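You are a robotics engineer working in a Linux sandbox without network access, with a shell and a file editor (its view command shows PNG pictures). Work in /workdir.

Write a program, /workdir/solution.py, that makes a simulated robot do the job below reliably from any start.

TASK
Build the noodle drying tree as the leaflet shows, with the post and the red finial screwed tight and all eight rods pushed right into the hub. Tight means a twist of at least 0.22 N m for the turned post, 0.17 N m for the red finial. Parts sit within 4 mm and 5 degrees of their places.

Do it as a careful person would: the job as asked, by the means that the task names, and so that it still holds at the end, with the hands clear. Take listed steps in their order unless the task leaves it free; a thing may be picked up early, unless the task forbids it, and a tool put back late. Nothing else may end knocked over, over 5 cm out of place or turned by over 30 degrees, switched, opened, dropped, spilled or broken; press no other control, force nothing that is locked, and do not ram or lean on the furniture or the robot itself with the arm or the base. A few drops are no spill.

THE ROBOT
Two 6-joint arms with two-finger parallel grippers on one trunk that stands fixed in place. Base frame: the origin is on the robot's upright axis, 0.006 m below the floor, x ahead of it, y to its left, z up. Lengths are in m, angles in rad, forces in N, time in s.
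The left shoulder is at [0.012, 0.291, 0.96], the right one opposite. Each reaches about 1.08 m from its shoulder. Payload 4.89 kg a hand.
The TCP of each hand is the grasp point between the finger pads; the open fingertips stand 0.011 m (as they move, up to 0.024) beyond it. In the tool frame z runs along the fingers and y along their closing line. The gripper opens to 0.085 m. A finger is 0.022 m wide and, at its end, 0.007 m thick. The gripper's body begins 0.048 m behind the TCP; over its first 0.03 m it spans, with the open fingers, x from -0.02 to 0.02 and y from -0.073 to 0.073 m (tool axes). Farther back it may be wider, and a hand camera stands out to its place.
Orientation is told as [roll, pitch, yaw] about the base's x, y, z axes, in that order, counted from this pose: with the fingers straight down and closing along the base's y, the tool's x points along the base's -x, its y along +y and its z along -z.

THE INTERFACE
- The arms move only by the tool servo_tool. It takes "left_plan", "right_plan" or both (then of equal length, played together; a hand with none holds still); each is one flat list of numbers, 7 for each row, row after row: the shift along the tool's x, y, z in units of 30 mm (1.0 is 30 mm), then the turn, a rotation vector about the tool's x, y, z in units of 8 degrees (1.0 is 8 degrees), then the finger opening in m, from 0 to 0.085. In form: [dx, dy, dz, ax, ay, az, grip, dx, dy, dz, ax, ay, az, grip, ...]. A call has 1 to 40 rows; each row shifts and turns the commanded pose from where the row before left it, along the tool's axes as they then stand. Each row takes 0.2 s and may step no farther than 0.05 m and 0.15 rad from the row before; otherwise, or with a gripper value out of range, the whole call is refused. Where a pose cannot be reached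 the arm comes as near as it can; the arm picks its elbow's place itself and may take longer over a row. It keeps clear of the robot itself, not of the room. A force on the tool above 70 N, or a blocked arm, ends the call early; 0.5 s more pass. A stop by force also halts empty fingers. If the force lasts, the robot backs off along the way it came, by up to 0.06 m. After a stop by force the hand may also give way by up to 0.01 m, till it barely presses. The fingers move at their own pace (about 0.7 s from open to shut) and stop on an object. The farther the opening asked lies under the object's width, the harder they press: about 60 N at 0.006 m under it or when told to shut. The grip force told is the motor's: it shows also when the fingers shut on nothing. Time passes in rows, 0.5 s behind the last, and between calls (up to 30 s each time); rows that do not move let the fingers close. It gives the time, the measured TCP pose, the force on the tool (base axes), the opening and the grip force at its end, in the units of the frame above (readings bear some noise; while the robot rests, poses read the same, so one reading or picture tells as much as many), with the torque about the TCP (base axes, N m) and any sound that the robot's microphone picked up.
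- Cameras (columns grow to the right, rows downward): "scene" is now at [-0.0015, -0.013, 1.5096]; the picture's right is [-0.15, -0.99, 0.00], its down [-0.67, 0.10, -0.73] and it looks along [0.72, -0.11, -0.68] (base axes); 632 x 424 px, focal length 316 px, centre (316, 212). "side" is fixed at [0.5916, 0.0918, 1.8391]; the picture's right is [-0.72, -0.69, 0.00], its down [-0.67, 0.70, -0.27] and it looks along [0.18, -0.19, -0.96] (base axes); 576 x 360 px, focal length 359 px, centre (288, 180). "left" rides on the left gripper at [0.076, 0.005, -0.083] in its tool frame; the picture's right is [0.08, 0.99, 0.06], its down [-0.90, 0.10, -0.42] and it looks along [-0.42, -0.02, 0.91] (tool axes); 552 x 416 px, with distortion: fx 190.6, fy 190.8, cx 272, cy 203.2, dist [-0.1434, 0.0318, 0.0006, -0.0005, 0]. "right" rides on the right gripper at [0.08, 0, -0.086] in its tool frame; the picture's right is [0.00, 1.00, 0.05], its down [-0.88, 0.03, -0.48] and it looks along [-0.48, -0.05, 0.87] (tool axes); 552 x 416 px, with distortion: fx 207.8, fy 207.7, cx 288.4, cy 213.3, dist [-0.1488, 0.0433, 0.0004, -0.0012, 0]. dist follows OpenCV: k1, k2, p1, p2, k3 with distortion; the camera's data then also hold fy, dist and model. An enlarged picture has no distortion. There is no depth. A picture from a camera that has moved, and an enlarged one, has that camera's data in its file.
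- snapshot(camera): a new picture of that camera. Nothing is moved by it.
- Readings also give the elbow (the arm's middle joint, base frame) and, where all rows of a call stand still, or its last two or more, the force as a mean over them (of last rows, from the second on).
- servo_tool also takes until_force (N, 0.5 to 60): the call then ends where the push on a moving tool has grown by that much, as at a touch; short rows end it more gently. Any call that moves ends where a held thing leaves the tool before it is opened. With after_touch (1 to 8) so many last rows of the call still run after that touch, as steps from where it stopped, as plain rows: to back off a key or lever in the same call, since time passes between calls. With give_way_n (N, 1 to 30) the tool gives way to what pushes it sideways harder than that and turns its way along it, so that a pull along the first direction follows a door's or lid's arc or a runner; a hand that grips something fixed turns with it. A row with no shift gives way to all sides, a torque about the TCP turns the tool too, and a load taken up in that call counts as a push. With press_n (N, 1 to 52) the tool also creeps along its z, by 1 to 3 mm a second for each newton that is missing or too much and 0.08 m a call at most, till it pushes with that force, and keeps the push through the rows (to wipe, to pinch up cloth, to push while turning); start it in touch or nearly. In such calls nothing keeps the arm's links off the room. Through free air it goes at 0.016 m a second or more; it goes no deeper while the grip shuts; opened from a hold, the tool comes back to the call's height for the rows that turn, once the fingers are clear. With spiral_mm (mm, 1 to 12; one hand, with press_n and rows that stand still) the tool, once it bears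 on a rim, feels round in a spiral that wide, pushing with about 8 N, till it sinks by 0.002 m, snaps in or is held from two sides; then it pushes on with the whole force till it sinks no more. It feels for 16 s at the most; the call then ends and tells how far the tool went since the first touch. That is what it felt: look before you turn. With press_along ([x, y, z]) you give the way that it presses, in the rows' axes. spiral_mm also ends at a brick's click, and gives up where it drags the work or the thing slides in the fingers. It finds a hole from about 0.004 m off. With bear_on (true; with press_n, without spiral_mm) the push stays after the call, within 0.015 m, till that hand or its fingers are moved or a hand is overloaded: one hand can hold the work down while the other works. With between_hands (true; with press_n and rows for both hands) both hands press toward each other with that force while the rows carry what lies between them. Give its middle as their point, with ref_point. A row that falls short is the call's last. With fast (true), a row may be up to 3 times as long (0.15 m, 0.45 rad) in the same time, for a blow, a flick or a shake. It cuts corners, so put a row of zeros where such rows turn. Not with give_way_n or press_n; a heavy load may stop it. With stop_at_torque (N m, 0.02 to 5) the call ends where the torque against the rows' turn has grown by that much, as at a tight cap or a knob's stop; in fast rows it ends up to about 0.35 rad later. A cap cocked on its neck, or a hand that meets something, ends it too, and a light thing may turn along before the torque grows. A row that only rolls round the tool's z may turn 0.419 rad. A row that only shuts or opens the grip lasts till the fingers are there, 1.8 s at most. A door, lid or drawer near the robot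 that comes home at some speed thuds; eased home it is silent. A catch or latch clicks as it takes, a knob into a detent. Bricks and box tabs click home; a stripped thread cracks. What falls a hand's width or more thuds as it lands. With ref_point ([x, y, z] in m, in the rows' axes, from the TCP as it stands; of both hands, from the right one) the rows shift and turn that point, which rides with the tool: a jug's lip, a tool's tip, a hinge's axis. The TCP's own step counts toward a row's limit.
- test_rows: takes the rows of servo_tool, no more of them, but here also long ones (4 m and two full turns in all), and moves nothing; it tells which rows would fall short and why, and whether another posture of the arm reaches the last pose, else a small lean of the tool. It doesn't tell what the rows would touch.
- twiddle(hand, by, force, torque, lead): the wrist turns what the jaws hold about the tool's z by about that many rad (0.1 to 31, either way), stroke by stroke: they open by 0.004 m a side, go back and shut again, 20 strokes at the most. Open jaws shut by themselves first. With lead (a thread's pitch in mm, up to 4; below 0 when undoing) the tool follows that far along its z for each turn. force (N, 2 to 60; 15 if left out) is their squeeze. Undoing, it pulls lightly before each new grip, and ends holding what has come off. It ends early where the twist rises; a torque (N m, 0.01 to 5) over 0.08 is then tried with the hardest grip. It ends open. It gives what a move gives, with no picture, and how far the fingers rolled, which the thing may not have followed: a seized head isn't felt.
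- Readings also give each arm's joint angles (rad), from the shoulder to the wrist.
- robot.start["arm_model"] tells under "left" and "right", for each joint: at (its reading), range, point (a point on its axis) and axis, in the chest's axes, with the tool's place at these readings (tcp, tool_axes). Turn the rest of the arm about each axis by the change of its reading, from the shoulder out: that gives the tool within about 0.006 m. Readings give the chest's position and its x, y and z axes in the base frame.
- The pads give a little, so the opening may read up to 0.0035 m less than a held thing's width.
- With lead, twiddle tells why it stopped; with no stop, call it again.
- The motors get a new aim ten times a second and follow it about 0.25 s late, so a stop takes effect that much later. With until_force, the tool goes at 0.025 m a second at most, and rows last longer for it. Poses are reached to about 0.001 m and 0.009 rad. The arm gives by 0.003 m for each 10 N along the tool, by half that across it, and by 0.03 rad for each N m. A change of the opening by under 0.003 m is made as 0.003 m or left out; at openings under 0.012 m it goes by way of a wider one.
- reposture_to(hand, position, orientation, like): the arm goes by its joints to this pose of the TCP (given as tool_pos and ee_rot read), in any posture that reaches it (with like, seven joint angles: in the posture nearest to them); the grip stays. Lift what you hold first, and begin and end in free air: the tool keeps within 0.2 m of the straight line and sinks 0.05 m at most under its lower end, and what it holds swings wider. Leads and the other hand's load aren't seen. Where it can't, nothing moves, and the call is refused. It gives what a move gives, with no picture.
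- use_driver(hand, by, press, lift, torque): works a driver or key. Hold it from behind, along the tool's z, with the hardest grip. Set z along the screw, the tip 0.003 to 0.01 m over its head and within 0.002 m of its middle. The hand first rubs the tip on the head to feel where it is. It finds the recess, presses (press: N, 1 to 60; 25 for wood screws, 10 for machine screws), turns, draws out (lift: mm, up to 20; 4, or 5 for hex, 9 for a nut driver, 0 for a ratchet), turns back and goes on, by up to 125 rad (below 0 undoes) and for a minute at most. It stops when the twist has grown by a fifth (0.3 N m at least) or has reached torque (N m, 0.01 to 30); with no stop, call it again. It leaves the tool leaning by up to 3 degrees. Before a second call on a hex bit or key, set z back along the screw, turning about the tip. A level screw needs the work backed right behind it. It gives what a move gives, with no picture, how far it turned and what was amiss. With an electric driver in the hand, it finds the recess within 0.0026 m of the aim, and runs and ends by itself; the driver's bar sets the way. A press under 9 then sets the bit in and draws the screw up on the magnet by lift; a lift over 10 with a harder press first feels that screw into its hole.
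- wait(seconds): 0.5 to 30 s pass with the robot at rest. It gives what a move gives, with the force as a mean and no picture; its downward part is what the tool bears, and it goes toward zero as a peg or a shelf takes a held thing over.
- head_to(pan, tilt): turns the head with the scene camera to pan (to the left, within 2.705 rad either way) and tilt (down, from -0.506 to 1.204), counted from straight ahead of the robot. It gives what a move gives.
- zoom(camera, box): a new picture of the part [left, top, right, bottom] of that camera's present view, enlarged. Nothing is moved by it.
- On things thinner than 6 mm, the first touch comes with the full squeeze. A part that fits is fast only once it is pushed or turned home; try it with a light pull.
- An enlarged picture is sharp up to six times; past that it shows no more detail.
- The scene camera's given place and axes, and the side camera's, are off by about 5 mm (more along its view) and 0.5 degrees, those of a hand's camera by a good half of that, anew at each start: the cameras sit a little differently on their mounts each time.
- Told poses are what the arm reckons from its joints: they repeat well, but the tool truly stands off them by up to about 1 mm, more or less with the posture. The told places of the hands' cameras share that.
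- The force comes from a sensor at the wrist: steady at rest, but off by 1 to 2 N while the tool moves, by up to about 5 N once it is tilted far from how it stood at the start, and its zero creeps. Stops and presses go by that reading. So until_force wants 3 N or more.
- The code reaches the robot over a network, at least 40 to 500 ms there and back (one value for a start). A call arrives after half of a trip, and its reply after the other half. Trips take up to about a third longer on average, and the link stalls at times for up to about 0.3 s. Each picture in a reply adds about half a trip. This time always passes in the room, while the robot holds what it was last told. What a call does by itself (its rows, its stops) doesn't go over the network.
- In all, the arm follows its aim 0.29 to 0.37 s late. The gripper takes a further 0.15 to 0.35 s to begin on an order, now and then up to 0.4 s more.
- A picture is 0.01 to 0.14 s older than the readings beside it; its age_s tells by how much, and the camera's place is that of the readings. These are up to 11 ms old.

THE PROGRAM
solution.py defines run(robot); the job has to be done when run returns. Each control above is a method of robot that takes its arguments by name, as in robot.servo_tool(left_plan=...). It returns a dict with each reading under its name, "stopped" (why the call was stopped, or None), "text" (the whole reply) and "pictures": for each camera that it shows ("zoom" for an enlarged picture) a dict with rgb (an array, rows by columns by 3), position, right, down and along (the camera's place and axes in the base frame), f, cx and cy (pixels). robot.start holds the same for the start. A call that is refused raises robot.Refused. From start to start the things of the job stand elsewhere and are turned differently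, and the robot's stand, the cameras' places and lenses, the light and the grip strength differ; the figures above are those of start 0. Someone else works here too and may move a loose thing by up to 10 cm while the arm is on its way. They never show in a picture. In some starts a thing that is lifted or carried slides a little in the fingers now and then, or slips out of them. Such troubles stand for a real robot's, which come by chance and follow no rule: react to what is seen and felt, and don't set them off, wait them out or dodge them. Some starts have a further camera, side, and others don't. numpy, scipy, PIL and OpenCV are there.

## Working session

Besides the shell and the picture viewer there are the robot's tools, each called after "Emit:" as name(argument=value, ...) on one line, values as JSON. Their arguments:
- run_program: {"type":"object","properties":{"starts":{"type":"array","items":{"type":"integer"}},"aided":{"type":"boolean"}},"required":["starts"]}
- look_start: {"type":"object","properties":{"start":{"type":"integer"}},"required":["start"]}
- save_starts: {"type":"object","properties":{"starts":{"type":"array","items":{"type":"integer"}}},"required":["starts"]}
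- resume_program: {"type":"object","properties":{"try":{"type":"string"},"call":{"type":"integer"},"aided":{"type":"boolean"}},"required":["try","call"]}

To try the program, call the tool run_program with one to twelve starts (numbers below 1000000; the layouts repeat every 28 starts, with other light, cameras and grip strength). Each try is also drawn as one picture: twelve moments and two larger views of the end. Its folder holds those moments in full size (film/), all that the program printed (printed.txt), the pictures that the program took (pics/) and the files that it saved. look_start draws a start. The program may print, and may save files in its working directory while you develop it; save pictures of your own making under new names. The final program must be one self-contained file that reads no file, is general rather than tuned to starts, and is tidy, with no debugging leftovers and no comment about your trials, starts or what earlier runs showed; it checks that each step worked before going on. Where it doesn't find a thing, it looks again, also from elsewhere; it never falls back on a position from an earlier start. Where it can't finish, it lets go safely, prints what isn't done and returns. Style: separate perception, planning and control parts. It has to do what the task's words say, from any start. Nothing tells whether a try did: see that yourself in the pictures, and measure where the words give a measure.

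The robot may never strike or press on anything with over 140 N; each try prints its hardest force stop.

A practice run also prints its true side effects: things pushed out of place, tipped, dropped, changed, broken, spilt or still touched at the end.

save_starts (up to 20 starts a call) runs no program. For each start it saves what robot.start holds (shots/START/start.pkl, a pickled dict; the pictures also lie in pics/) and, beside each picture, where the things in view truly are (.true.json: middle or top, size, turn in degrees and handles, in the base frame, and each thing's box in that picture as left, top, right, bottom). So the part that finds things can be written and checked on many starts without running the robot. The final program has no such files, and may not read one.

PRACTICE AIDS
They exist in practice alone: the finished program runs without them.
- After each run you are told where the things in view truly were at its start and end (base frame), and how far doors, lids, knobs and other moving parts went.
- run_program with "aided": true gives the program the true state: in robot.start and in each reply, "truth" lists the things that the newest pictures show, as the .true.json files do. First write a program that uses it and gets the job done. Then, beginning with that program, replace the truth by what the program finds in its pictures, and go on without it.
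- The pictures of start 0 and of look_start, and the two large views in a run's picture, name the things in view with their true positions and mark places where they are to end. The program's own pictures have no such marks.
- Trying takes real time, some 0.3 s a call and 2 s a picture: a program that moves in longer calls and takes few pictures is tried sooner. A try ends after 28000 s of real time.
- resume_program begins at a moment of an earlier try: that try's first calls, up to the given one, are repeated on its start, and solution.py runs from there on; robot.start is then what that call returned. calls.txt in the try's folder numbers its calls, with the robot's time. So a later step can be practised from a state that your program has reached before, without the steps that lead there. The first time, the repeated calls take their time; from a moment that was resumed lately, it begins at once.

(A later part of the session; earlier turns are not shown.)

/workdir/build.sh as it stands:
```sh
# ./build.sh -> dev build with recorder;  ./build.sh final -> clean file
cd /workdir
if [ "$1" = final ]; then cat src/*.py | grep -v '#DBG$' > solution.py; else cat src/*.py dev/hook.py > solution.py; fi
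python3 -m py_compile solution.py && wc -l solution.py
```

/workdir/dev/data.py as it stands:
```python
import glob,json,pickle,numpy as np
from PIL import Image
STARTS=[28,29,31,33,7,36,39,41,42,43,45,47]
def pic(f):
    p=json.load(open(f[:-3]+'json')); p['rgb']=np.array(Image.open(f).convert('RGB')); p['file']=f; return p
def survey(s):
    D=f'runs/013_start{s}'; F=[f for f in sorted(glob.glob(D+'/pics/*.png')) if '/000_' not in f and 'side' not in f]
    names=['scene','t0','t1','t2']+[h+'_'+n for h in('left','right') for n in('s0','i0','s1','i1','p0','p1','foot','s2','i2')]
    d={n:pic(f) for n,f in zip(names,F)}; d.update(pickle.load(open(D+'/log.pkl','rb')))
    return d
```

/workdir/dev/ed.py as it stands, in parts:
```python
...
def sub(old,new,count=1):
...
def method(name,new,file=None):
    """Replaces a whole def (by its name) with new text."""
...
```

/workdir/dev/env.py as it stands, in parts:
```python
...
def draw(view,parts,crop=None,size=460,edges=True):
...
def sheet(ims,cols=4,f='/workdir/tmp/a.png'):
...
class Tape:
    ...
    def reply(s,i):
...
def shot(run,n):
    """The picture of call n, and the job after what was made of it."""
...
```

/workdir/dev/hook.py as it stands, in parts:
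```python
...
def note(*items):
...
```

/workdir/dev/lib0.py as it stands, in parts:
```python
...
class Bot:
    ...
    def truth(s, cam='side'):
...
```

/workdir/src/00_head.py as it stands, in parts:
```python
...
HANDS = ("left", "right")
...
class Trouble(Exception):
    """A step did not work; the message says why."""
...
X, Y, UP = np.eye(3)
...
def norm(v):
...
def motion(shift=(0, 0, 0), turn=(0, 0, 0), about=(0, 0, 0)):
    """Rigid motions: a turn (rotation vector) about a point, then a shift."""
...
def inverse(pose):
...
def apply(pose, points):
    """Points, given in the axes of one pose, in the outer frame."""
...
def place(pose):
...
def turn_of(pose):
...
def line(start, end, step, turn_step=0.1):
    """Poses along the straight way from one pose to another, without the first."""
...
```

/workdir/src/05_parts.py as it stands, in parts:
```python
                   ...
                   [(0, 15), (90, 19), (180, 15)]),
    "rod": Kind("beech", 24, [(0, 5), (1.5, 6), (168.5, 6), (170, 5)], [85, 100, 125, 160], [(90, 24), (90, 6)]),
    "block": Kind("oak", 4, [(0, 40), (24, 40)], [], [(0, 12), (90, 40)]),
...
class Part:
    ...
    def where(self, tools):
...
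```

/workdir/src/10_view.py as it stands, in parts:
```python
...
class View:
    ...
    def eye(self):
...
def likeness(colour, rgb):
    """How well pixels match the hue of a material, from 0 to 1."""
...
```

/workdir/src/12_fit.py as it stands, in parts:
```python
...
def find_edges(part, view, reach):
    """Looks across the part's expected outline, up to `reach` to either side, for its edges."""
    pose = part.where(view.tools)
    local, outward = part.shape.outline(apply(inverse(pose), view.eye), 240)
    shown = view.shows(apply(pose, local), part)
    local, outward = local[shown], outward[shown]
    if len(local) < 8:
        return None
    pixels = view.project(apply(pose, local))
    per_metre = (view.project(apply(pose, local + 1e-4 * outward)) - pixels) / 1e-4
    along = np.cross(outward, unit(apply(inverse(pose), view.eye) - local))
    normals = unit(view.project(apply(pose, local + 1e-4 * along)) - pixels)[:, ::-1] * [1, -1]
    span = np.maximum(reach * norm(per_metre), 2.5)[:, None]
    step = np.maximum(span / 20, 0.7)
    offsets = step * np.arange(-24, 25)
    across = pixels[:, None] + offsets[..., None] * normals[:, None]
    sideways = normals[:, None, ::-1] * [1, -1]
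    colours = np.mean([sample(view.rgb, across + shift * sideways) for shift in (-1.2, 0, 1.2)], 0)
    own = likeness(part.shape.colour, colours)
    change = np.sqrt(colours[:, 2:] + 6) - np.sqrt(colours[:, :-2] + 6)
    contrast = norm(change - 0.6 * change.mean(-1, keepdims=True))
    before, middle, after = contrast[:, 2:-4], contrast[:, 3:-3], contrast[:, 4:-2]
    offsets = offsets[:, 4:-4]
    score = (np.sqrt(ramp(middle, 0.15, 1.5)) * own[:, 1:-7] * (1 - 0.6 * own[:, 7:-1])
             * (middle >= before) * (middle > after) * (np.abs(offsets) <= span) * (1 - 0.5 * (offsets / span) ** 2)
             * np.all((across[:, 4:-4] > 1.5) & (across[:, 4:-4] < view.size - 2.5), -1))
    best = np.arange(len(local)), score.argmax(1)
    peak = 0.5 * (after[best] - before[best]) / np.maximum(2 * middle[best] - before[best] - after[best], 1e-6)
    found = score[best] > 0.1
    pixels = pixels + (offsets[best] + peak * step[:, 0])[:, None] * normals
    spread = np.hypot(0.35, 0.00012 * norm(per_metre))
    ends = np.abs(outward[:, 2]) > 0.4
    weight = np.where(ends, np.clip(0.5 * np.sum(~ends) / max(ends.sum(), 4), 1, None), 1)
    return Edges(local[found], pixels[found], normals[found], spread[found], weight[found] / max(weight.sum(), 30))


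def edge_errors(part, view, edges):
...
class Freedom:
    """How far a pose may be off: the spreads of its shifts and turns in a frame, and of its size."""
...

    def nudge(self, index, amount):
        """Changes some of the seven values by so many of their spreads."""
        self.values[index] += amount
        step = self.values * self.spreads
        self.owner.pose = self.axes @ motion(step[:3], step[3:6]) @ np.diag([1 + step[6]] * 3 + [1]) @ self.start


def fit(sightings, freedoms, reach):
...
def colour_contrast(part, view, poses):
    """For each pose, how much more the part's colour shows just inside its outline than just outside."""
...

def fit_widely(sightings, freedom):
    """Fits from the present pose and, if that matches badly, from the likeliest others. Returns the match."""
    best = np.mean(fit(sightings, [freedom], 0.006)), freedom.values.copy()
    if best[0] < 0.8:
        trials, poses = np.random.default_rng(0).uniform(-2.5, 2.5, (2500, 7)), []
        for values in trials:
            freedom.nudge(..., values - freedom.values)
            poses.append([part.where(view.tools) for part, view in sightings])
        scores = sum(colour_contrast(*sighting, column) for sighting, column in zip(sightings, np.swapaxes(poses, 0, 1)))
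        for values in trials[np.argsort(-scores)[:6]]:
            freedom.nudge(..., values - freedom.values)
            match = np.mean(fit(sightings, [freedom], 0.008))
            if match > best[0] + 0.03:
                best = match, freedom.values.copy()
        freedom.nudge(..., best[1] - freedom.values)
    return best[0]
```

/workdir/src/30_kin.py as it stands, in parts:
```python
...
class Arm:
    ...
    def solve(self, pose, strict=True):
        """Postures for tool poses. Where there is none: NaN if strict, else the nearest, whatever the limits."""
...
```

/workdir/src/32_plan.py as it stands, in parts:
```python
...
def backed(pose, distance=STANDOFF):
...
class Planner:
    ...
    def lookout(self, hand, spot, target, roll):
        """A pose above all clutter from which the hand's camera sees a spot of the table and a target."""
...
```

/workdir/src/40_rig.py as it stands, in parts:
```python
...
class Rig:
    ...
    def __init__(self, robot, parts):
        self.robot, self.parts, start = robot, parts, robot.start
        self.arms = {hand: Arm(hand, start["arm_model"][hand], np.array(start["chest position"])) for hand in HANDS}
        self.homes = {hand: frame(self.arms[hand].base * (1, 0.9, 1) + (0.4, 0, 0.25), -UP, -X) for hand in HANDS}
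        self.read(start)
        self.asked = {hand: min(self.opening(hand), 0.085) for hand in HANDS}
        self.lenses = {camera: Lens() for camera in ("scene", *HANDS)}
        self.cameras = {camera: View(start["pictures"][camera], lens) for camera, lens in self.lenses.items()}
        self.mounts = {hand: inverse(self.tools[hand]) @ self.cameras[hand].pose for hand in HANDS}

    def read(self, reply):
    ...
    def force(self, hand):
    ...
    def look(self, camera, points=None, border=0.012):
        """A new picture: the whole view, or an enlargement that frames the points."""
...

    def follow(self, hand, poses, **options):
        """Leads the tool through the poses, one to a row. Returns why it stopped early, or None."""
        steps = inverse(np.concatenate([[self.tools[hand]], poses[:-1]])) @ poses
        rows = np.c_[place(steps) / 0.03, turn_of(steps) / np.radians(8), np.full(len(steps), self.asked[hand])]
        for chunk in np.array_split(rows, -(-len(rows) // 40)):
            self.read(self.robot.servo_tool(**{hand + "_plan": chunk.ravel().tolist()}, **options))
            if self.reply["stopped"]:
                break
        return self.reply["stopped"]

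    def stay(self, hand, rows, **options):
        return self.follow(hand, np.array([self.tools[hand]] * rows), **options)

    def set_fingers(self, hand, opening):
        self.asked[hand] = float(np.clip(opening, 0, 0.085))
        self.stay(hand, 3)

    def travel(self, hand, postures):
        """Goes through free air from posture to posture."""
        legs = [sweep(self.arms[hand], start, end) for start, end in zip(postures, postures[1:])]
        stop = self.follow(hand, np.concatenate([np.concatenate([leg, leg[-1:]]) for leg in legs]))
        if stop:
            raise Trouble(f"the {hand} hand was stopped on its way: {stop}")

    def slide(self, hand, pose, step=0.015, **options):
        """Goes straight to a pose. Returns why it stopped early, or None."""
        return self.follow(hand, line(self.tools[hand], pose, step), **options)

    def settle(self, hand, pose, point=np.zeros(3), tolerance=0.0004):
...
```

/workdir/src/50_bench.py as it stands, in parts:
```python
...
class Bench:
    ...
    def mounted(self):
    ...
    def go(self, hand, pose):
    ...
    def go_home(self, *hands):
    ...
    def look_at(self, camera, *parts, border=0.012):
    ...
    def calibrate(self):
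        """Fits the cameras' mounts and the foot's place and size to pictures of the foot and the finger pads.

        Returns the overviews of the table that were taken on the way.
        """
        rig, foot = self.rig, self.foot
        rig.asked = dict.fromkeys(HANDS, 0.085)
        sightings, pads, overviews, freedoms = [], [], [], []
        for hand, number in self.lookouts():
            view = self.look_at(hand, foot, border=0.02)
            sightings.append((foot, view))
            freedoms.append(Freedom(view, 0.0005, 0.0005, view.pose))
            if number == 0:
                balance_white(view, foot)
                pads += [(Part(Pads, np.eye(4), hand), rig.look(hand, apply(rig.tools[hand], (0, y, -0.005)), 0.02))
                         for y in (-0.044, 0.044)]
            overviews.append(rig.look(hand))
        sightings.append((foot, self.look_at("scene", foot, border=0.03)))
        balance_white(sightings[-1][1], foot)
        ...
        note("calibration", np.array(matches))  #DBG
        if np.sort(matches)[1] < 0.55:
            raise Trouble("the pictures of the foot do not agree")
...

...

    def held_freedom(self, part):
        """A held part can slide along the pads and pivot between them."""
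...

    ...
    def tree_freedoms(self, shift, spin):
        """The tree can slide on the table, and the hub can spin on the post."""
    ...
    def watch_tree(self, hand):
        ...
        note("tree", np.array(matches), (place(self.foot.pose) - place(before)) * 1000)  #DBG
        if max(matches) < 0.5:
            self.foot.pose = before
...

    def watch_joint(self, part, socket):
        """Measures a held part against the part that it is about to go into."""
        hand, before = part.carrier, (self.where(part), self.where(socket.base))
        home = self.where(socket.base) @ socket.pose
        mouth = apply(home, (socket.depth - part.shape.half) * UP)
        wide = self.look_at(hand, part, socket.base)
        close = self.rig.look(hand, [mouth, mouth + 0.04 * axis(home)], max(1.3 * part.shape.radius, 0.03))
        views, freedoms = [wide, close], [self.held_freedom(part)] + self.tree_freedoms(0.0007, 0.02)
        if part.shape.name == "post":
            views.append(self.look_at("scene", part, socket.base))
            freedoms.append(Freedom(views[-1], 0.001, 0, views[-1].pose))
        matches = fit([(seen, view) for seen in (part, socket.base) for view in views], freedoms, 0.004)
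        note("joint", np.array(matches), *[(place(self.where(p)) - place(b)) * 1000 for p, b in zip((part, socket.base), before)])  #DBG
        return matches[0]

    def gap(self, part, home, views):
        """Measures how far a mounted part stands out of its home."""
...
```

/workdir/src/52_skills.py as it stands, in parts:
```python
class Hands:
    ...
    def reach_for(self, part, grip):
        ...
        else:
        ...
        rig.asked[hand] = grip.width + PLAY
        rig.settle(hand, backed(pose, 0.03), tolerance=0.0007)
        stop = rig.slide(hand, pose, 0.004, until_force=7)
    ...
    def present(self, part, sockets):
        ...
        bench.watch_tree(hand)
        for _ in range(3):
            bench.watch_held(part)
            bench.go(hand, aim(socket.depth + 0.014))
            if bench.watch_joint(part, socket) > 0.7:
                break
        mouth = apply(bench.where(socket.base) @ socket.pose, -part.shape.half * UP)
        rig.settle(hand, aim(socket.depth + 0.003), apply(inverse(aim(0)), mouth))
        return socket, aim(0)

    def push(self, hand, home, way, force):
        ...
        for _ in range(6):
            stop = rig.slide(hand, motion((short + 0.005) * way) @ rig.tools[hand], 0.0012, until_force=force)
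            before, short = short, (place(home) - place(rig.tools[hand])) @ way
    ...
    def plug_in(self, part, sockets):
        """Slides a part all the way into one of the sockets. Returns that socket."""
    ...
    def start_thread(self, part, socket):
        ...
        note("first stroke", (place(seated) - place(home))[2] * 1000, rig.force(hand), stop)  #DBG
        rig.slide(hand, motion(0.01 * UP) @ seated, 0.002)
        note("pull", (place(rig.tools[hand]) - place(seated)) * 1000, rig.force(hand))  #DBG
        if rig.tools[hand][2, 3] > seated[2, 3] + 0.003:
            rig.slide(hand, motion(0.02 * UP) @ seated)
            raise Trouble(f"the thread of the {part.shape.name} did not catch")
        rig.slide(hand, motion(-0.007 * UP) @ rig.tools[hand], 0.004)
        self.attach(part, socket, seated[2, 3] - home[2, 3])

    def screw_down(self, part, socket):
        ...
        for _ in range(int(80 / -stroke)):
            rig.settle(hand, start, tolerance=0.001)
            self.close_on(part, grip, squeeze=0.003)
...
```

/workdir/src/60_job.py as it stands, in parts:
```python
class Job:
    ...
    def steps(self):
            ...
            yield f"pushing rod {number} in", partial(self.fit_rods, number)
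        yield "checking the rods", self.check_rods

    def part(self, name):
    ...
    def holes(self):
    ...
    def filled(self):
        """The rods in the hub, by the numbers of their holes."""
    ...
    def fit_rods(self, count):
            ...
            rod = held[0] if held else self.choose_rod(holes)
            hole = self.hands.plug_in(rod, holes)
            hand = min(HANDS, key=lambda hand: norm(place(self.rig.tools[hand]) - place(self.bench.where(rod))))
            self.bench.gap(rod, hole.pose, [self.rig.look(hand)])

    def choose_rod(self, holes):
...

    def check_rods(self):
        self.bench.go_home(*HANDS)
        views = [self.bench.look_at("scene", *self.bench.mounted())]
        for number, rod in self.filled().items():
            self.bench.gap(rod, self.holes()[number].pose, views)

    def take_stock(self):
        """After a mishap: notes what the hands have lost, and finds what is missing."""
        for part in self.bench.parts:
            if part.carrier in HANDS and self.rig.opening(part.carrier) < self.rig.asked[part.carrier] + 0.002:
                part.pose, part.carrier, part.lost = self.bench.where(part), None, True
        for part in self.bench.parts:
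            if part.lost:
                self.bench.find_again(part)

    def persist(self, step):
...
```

View /workdir/tmp/a.png

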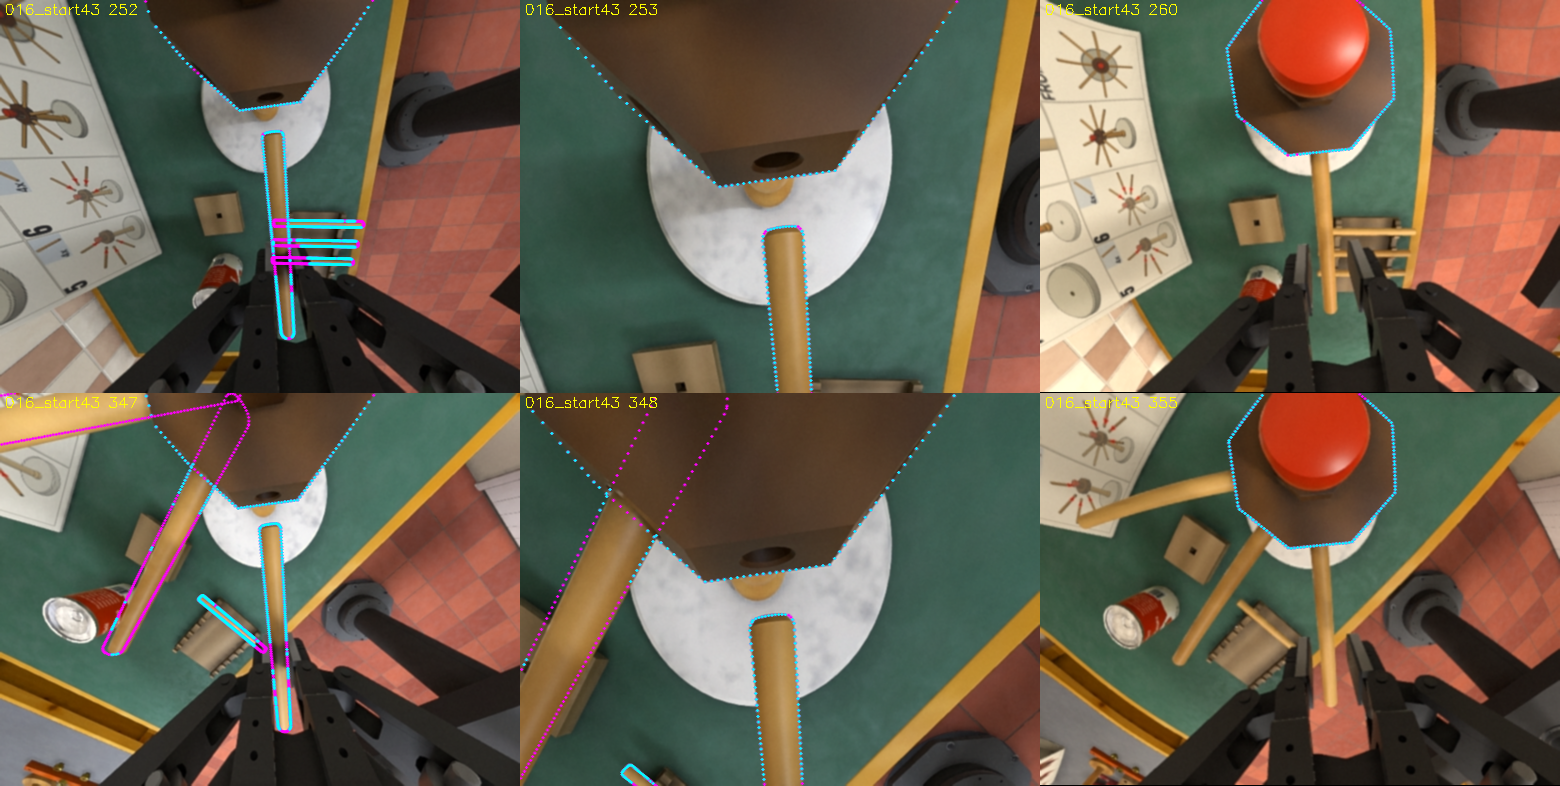

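```bash
cd /workdir
cat dev/prof.py dev/prof2.py; cd dev; python3 -c "
from env import *
ims=[]
for r,n in (('016_start43',404),('016_start43',390),('016_start43',457),('016_start31',150),('016_start16',423),('016_start31',156)):
    v,j=shot(r,n); ims.append(draw(v,[j.part('finial')],True,500))
sheet(ims,3)
"
```

```text
from env import *
from scipy.optimize import least_squares
S=1.039
def init(name,v,a,b,dz=0):
    sh=Shape(name,S); ra,rb=ray(v,a),ray(v,b); d=np.sqrt((2*sh.half)**2-dz**2)/norm(ra-rb)
    A,B=v.eye+ra*d,v.eye+rb*(d-dz); return Part(sh,frame((A+B)/2,B-A,v.eye-A))
def F(p): return Freedom(p,.02,.2,p.pose)
out=[]
def tune(name,sight,fr,mk,x0,sig):
    x=np.array(x0,float)
    for it in range(6):
        KINDS[name]=KINDS[name]._replace(rings=mk(x))
        for p,v in sight: p.shape=Shape(name,S)
        c=fit(sight,fr(),.004 if it else .01)
        E=[find_edges(p,v,.002 if it<3 else .001) for p,v in sight]; R0=np.array(mk(x))
        # attach points to profile segments
        att=[]
        for (p,v),e in zip(sight,E):
            q=np.c_[(e.points[:,2]+p.shape.half),p.shape.off_axis(e.points)]*1000/S
            d=np.diff(R0,axis=0); t=np.clip(((q[:,None]-R0[:-1])*d).sum(-1)/(d*d).sum(-1),0,1)
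            k=norm(R0[:-1]+t[...,None]*d-q[:,None]).argmin(1); att.append((k,t[np.arange(len(k)),k][:,None],q))
        fs=fr()
        def res(y):
            D=np.array(mk(y[:len(x)]))-R0; r=[]
            for f,row in zip(fs,y[len(x):].reshape(-1,7)): f.set(row)
            for (p,v),e,(k,t,q) in zip(sight,E,att):
                dd=D[k]*(1-t)+D[k+1]*t; P=e.points.copy(); P[:,:2]*=1+dd[:,1:]/q[:,1:]; P[:,2]+=dd[:,0]*S/1000
                r.append(edge_errors(p,v,e._replace(points=P)))
            r=np.concatenate(r); r=np.sign(r)*np.sqrt(2*np.log1p(r*r/2))
            return np.r_[r,(y[:len(x)]-x0)/sig,y[len(x):]]
        x=least_squares(res,np.r_[x,np.zeros(7*len(fs))],max_nfev=15).x[:len(x)]
    print(name,np.round(mk(x),2).tolist(),np.round(c,2))
    for p,v in sight: out.append(draw(v,[p],1))
v=old('004/014_zoom'); p=init('post',v,(16,175),(545,257)); V=[v,old('004/016_zoom'),old('004/018_zoom')]
fit([(p,v)],[F(p)],.01)
tune('post',[(p,w) for w in V],lambda:[F(p)],lambda x:[(0,x[0]),(x[1],x[0]),(x[1],x[2]),(x[3],x[2]),(x[4],x[5]),(x[6],x[7]),(x[17],x[18]),(x[8],x[9]),(x[10],x[11]),(x[12],x[11]),(x[12],x[13]),(x[14],x[13]),(x[15],x[16]),(x[15],x[0]),(222,x[0])],[3.5,12,20,21,29,14,37,16,151,15,159,18,167,9,208.5,210,7.5,47,15],2)
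sight=[]
for k,a,b,dz in(('007/111_zoom',(250,200),(50,280),0),('007/122_zoom',(400,150),(222,225),.012),('008/155_zoom',(440,130),(275,200),.012)):
    v=old(k); sight.append((init('hub',v,a,b,dz),v)); best=None
    p=sight[-1][0]; T=p.pose
    for a in np.arange(0,.78,.13):
        p.pose=T@motion(turn=[0,0,a]); c=fit(sight[-1:],[F(p)],.012)[0]
        if best is None or c>best[0]: best=c,p.pose
    p.pose=best[1]
tune('hub',sight,lambda:[F(p) for p,v in sight],lambda x:[(0,44),(x[0],44),(x[0],x[1]),(x[2],x[1])],[26,19,44],2)
sight=[]
for k,a,b,dz in(('007/135_zoom',(310,195),(100,270),0),('007/126_zoom',(285,190),(285,262),.027),('007/155_zoom',(282,205),(150,255),.006)):
    v=old(k); sight.append((init('finial',v,a,b,dz),v))
tune('finial',sight,lambda:[F(p) for p,v in sight],lambda x:[(0,x[0]),(x[1],x[0]),(x[2],19),(x[3],x[5]),(30,x[4])],[11,6,12,24,16,18],2)
sheet(out)
exec(open('dev/prof.py').read().split("v=old('004/014")[0])
cal=pickle.load(open('tmp/cal.pkl','rb')); S=1.0
sight=[]
for s in STARTS[:4]:
    d=survey(s)
    for k in('left_i0','right_i0','left_i2','t1'):
        l=Lens(); l.pose,l.white=cal[s][0][k.split('_')[0] if '_' in k else 'scene']; v=View(d[k],l)
        sight.append((Part(Shape('foot',1),motion(v.eye+(cal[s][1]-v.eye)/cal[s][2])),v))
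tune('foot',sight,lambda:[Freedom(p,.02,.003,p.pose) for p,v in sight],lambda x:[(0,x[0]),(x[1],95),(x[2],x[5]),(x[3],x[4])],[93,3,27,30,91,95],2)
out=out[:4]; S=1.039
sight=[]
for k,a,b,dz in(('007/135_zoom',(310,195),(100,270),0),('007/126_zoom',(285,190),(285,262),.027),('008/155_zoom',(282,205),(150,255),.006)):
    v=old(k); sight.append((init('finial',v,a,b,dz),v))
tune('finial',sight,lambda:[F(p) for p,v in sight],lambda x:[(0,x[0]),(x[1],x[0]),(x[2],19),(x[3],x[5]),(30,x[4])],[11,6,12,24,16,18],2)
sheet(out)
```

View /workdir/tmp/a.png

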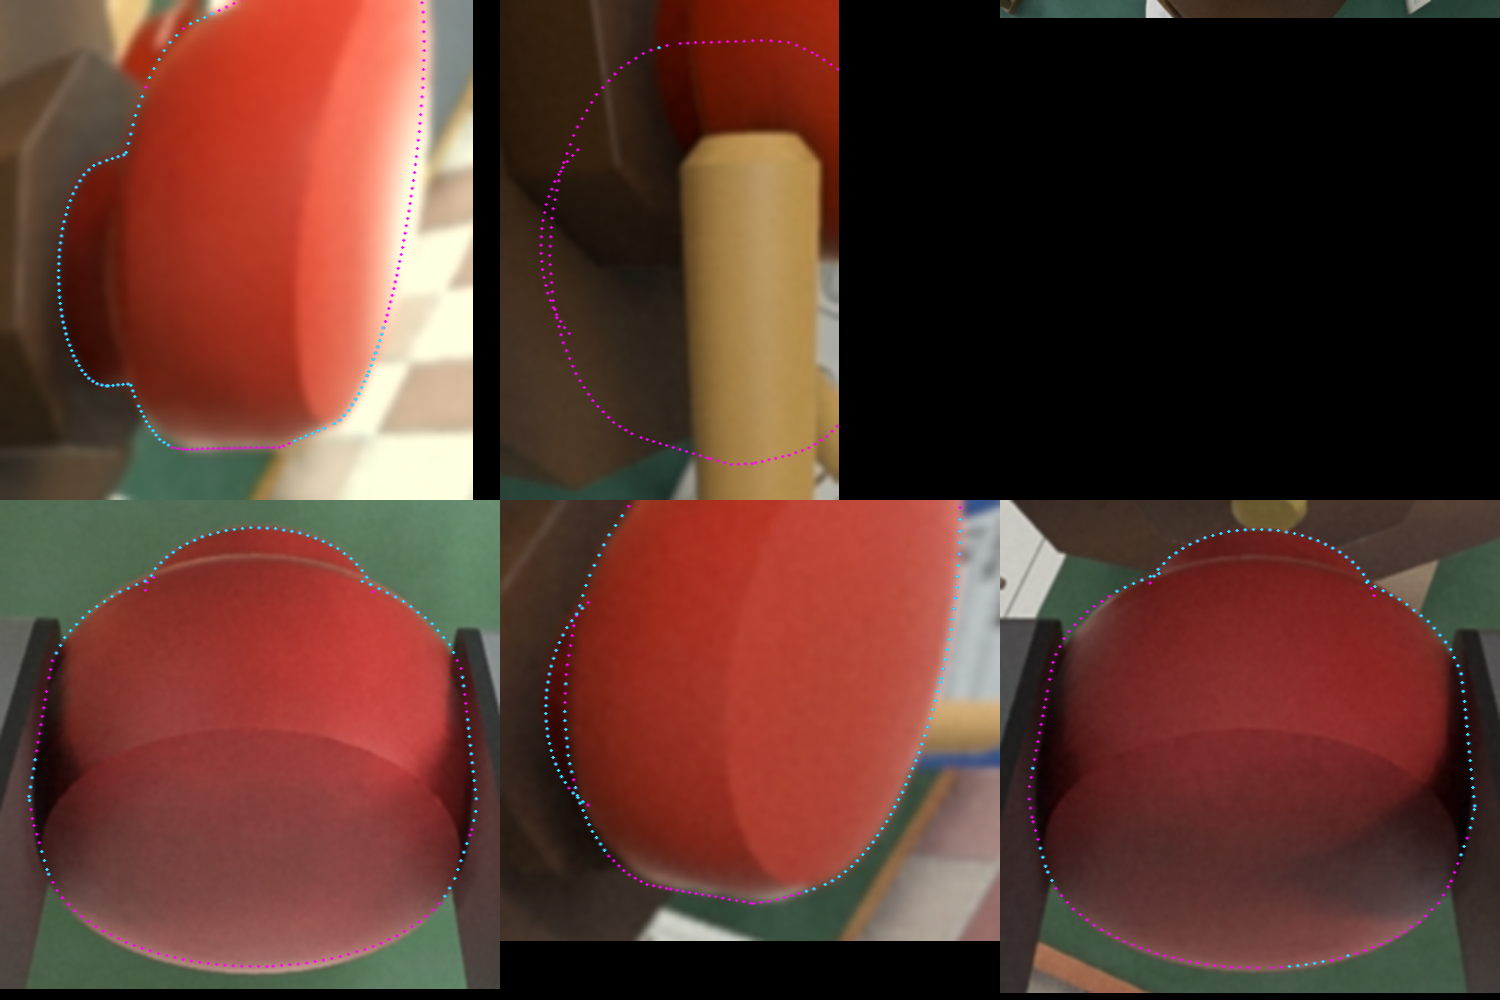

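```bash
cd /workdir && python3 - <<'EOF'
import sys; sys.path.insert(0,'dev')
from ed import *
sub('[(0, 5), (1.5, 6), (168.5, 6), (170, 5)], [85, 100, 125, 160]','[(0, 4.1), (2.6, 6), (167.4, 6), (170, 4.1)], [85, 100, 157]')
sub("""    if len(local) < 8:
        return None
""","""    if len(local) < 24:
        return None
""")
sub("    own = likeness(part.shape.colour, colours)\n","    own = np.maximum(likeness(part.shape.colour, colours), 0.4 * (part.shape.colour == \"red\"))  # gloss hides the red\n")
sub("weight[found] / max(weight.sum(), 30))","weight[found] / weight.sum())")
method('fit','''
def fit(sightings, freedoms, reach, stiffness=1.0):
    """Moves the free poses till the outlines lie on the edges in the pictures.

    Sightings are (part, view) pairs. Returns for each the share of its visible outline that matches, or NaN
    if it is hidden. Blur and shading make an outline seem a little wider or narrower, so each may swell.
    """
    unknowns = [(freedom, index) for freedom in freedoms for index in np.flatnonzero(freedom.spreads)]
    prior = np.r_[np.full(len(unknowns), stiffness ** 2), np.ones(len(sightings))]
    for span in np.geomspace(reach, 0.0006, 3 + int(np.log2(reach / 0.001))):
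        found = [(part, view, find_edges(part, view, span)) for part, view in sightings]

        def errors():
            return np.concatenate([[0.0]] + [edge_errors(*item) for item in found if item[2]])

        error, slopes = errors(), []
        for freedom, index in unknowns:
            freedom.nudge(index, 0.01)
            slopes.append((errors() - error) / 0.01)
            freedom.nudge(index, -0.01)
        owners = np.r_[-1, np.repeat(np.arange(len(found)), [len(edges.share) if edges else 0 for *_, edges in found])]
        slopes = np.array(slopes + [owners == number for number in range(len(found))], float)
        values = np.r_[[freedom.values[index] for freedom, index in unknowns], np.zeros(len(found))]
        step = np.zeros(len(slopes))
        for tolerance in np.geomspace(1 + np.percentile(np.abs(error), 85), 1.5, 8):
            weighted = slopes * 0.15 / (1 + ((error + step @ slopes) / tolerance) ** 2) ** 1.5
            step = -np.linalg.solve(weighted @ slopes.T + np.diag(prior), weighted @ error + prior * values)
        for (freedom, index), amount in zip(unknowns, step):
            freedom.nudge(index, amount)
    return np.array([item[2].share @ (np.abs(edge_errors(*item)) < 3) if item[2] else np.nan for item in found])


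def mean_match(matches):
    return np.nansum(matches) / max(np.sum(np.isfinite(matches)), 1)
''')
method('fit_widely','''
def fit_widely(sightings, freedom, others=()):
    """Fits with ever less trust in the present pose, for as long as it matches badly. Returns the mean match."""
    freedoms, best = [freedom, *others], (-1.0, None)

    def starts():
        yield np.zeros(7), 5.0
        yield np.zeros(7), 1.0
        trials, poses = np.random.default_rng(0).uniform(-2.5, 2.5, (2500, 7)), []
        for values in trials:
            freedom.set(values)
            poses.append([part.where(view.tools) for part, view in sightings])
        scores = sum(colour_contrast(*pair, column) for pair, column in zip(sightings, np.swapaxes(poses, 0, 1)))
        for values in trials[np.argsort(-scores)[:6]]:
            yield values, 1.0

    for values, stiffness in starts():
        for each in freedoms:
            each.set(values * (each is freedom))
        matches = fit(sightings, freedoms, 0.003 if stiffness > 1 else 0.008, stiffness)
        if mean_match(matches) > best[0] + 0.04:
            best = mean_match(matches), [each.values.copy() for each in freedoms]
        if best[0] > (0.96 if stiffness > 1 else 0.82) and not np.any(matches < 0.5):
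            break
    for each, values in zip(freedoms, best[1]):
        each.set(values)
    return best[0]
''')
sub('''    def nudge(self, index, amount):
        """Changes some of the seven values by so many of their spreads."""
        self.values[index] += amount
        step = self.values * self.spreads
''','''    def nudge(self, index, amount):
        self.set(self.values + amount * np.eye(7)[index])

    def set(self, values):
        """Puts the pose off its start by seven values, counted in spreads."""
        self.values, step = values, values * self.spreads
''')
sub("        if np.sort(matches)[1] < 0.55:","        if np.sum(~(matches > 0.55)) > 1:")
# rig
sub("""        self.asked = {hand""","""        self.aims, self.checks = dict(self.tools), dict.fromkeys(HANDS, 1)
        self.asked = {hand""")
method('follow','''
    def follow(self, hand, poses, **options):
        """Leads the tool through the poses, one to a row. Returns why it stopped early, or None.

        Rows count from the commanded pose, the aim, which the robot does not tell; it is reckoned along here.
        """
        for chunk in np.array_split(poses, -(-len(poses) // 40)):
            way = np.concatenate([[self.aims[hand]], chunk])
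            steps = inverse(way[:-1]) @ chunk
            rows = np.c_[place(steps) / 0.03, turn_of(steps) / np.radians(8), np.full(len(steps), self.asked[hand])]
            self.read(self.robot.servo_tool(**{hand + "_plan": rows.ravel().tolist()}, **options))
            stop, self.aims[hand] = self.reply["stopped"], chunk[-1]
            if stop and "row's line" in stop:
                way = np.concatenate([way[:1]] + [line(start, end, 0.0002) for start, end in zip(way, chunk)])
                self.aims[hand] = way[np.argmin(norm(place(way) - place(self.tools[hand])))]
            elif stop or "press_n" in options:
                self.aims[hand], self.checks[hand] = self.tools[hand], 0
            if stop:
                return stop
        return None

    def check_aim(self, hand):
        """In free air the tool scatters round its aim, so the mean of their differences corrects the reckoning."""
        aim, tool = self.aims[hand], self.tools[hand]
        self.checks[hand] = min(self.checks[hand] + 1, 4) if norm(place(tool) - place(aim)) < 0.002 else 1
        self.aims[hand] = motion((place(tool) - place(aim)) / self.checks[hand],
                                 turn_of(tool @ inverse(aim)) / self.checks[hand], place(aim)) @ aim
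''')
sub("np.array([self.tools[hand]] * rows)","np.array([self.aims[hand]] * rows)")
sub("""            raise Trouble(f"the {hand} hand was stopped on its way: {stop}")
""","""            raise Trouble(f"the {hand} hand was stopped on its way: {stop}")
        self.check_aim(hand)
""")
sub("line(self.tools[hand], pose, step), **options)","line(self.aims[hand], pose, step), **options)")
method('settle','''
    def settle(self, hand, pose):
        """Goes gently and straight to a pose in free air."""
        for _ in range(3):
            stop = self.follow(hand, np.concatenate([line(self.aims[hand], pose, 0.008, 0.05), [pose]]))
            if stop:
                raise Trouble(f"the {hand} hand was stopped on its way: {stop}")
            self.check_aim(hand)
            if self.checks[hand] > 1:
                break
''')
sub("rig.settle(hand, backed(pose, 0.03), tolerance=0.0007)","rig.settle(hand, backed(pose, 0.03))")
sub("rig.settle(hand, start, tolerance=0.001)","rig.settle(hand, start)")
sub("""        mouth = apply(bench.where(socket.base) @ socket.pose, -part.shape.half * UP)
        rig.settle(hand, aim(socket.depth + 0.003), apply(inverse(aim(0)), mouth))
""","""        rig.settle(hand, aim(socket.depth + 0.004))
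""")
sub("rig.slide(hand, motion((short + 0.005) * way) @ rig.tools[hand], 0.0012, until_force=force)","rig.slide(hand, motion(0.005 * way) @ home, 0.0012, until_force=force)")
sub("""        rig.slide(hand, motion(0.01 * UP) @ seated, 0.002)
        note("pull", (place(rig.tools[hand]) - place(seated)) * 1000, rig.force(hand))  #DBG
        if rig.tools[hand][2, 3] > seated[2, 3] + 0.003:
            rig.slide(hand, motion(0.02 * UP) @ seated)
            raise Trouble(f"the thread of the {part.shape.name} did not catch")
        rig.slide(hand, motion(-0.007 * UP) @ rig.tools[hand], 0.004)
""","""        for _ in range(3):
            stop = rig.slide(hand, motion(0.015 * UP) @ seated, 0.001, until_force=6)
            note("pull", (place(rig.tools[hand]) - place(seated)) * 1000, rig.force(hand), bool(stop))  #DBG
            if not stop:
                raise Trouble(f"the thread of the {part.shape.name} did not catch")
""")
method('watch_joint','''
    def watch_joint(self, part, socket):
        """Measures a held part against the part that it is about to go into, from two sides. Returns the match."""
        hand, before = part.carrier, (self.where(part), self.where(socket.base))
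        views = [self.look_at(camera, part, socket.base) for camera in (hand, "scene")]
        sightings = [(seen, view) for seen in (part, socket.base) for view in views]
        others = self.tree_freedoms(0.001, 0.03) + [Freedom(views[1], 0.002, 0, views[1].pose)]
        fit(sightings[2:], others, 0.004)
        others = self.tree_freedoms(0.0005, 0.01) + [Freedom(views[1], 0.0005, 0, views[1].pose)]
        fit_widely(sightings[:2], self.held_freedom(part))
        matches = fit(sightings, [self.held_freedom(part, 0.3)] + others, 0.002)
        note("joint", matches, *[(place(self.where(p)) - place(b)) * 1000 for p, b in zip((part, socket.base), before)], turn_of(self.where(part) @ inverse(before[0])))  #DBG
        return np.nanmin(np.r_[matches[:2], mean_match(matches[:2])])
''')
method('held_freedom','''
    def held_freedom(self, part, share=1.0):
        """A held part can slide along the pads and pivot between them."""
        return Freedom(part, [0.006 * share, 0.0005, 0.004 * share], [0.012, 0.12 * share, 0.012], motion(0.012 * UP))
''')
sub("        if max(matches) < 0.5:","        if not np.any(matches > 0.6):")
sub("""            hole = self.hands.plug_in(rod, holes)
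            hand = min(HANDS, key=lambda hand: norm(place(self.rig.tools[hand]) - place(self.bench.where(rod))))
            self.bench.gap(rod, hole.pose, [self.rig.look(hand)])
""","""            self.hands.plug_in(rod, holes)
""")
method('check_rods','''
    def check_rods(self):
        bench, hub = self.bench, self.part("hub")
        bench.go_home(*HANDS)
        views = [bench.look_at("scene", *bench.mounted()[1:])]
        spot = place(bench.where(hub))
        hand = HANDS[int(spot[1] < 0)]
        self.rig.asked[hand] = 0.085
        bench.go(hand, self.planner.lookout(hand, spot, spot, 0.0))
        views.append(bench.look_at(hand, *bench.mounted()[1:]))
        bench.go_home(hand)
        fit([(hub, view) for view in views], bench.tree_freedoms(0.002, 0.1) + [Freedom(view, 0.001, 0, view.pose) for view in views], 0.006)
        for number, rod in self.filled().items():
            bench.gap(rod, self.holes()[number].pose, views)
''')
EOF
./build.sh; cd dev; python3 cal.py | tail -14 | cut -c1-200
```

```text
1846 solution.pyTraceback (most recent call last):
  File "/workdir/dev/cal.py", line 4, in <module>
    t0=time.time(); d=survey(s); t=[t for t in d['truth'] if 'foot' in t['name']][0]
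                      ~~~~~~^^^
  File "/workdir/dev/data.py", line 9, in survey
    d={n:pic(f) for n,f in zip(names,F)}; d.update(pickle.load(open(D+'/log.pkl','rb')))
                                                               ~~~~^^^^^^^^^^^^^^^^^^^
FileNotFoundError: [Errno 2] No such file or directory: 'runs/013_start28/log.pkl'
```

```bash
cd /workdir && python3 - <<'EOF'
import sys; sys.path.insert(0,'dev')
from ed import *
sub("""        for _ in range(3):
            stop = rig.slide(hand, motion(0.015""","""        for _ in range(2):  # the first pull only takes the press off
            stop = rig.slide(hand, motion(0.015""")
EOF
./build.sh; cat dev/cal.py | tail -12; python3 dev/cal.py | tail -14 | cut -c1-200
```

```text
1846 solution.py
        P+=[(Part(Pads,np.eye(4),h),View(d[f'{h}_p{j}'],L[h],{h:T})) for j in(0,1)]
    c=fit(S+P,Fr,.004)
    sz=norm(axis(foot.pose))*foot.shape.size
    e=np.r_[(place(foot.pose)-t['centre'])*1000,sz*190-t['size'][0]*1000]; R+=[np.r_[e,place(L[h].pose)*1000,turn_of(L[h].pose)*1000] for h in HANDS]
    print(s,np.round(c[6:],2),np.round(e,1),round(time.time()-t0,1))
    for cam,v in(('scene',sc),('left',V[1]),('right',V[4])):
        w=np.median(v.colours_at(place(foot.pose)+.015*UP+.06*heading(np.arange(60.))[None])[0],0); L[cam].white=w/w.mean()
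    res[s]=({k:(l.pose,l.white) for k,l in L.items()},place(foot.pose),sz)
    ims+=[(cc,draw(v,[p],0,300)) for (p,v),cc in zip(P,c[7:])]
print(np.mean(R,0).round(2),np.std(R,0).round(2),sep='\n')
pickle.dump(res,open('tmp/cal.pkl','wb'))
ims.sort(key=lambda a:a[0]); sheet([i for c,i in ims[:5]+ims[-1:]],6)
28 [1. 1. 1. 1. 1.] [ 0.1  0.5  2.  -0.9] 0.7
29 [1.   1.   1.   0.95 1.  ] [ 0.2 -0.9  0.6  0.1] 0.6
31 [1.   1.   0.96 0.97 1.  ] [ 0.5 -0.3 -1.6 -0.2] 0.6
33 [1.   1.   0.99 1.   1.  ] [ 0.  -0.3  0.3 -0.5] 0.6
7 [1.   1.   1.   0.93 1.  ] [ 0.4 -0.9  0.4 -0.3] 0.6
36 [1.   1.   0.97 0.99 0.99] [-0.2 -0.3 -0.1 -0.1] 0.6
39 [1.   0.97 0.99 1.   0.97] [1.1 0.3 1.1 0.2] 0.6
41 [0.88 1.   1.   1.   1.  ] [-0.7 -0.   0.4 -0.1] 0.6
42 [1. 1. 1. 1. 1.] [ 0.1  0.4  0.6 -0.2] 0.6
43 [1.   1.   1.   0.93 0.98] [ 0.7  0.4  0.  -0.3] 0.6
45 [1.   1.   1.   0.97 0.99] [ 0.3 -0.5  0.5  0.1] 0.6
47 [1.   0.99 1.   0.97 1.  ] [-0.5 -0.2  0.8 -0.9] 0.6
[ 0.17 -0.14  0.42 -0.26 -0.82  0.52 -3.06  0.41 -0.02  0.36]
[0.47 0.46 0.79 0.35 1.66 1.68 3.97 2.64 2.49 2.52]
```

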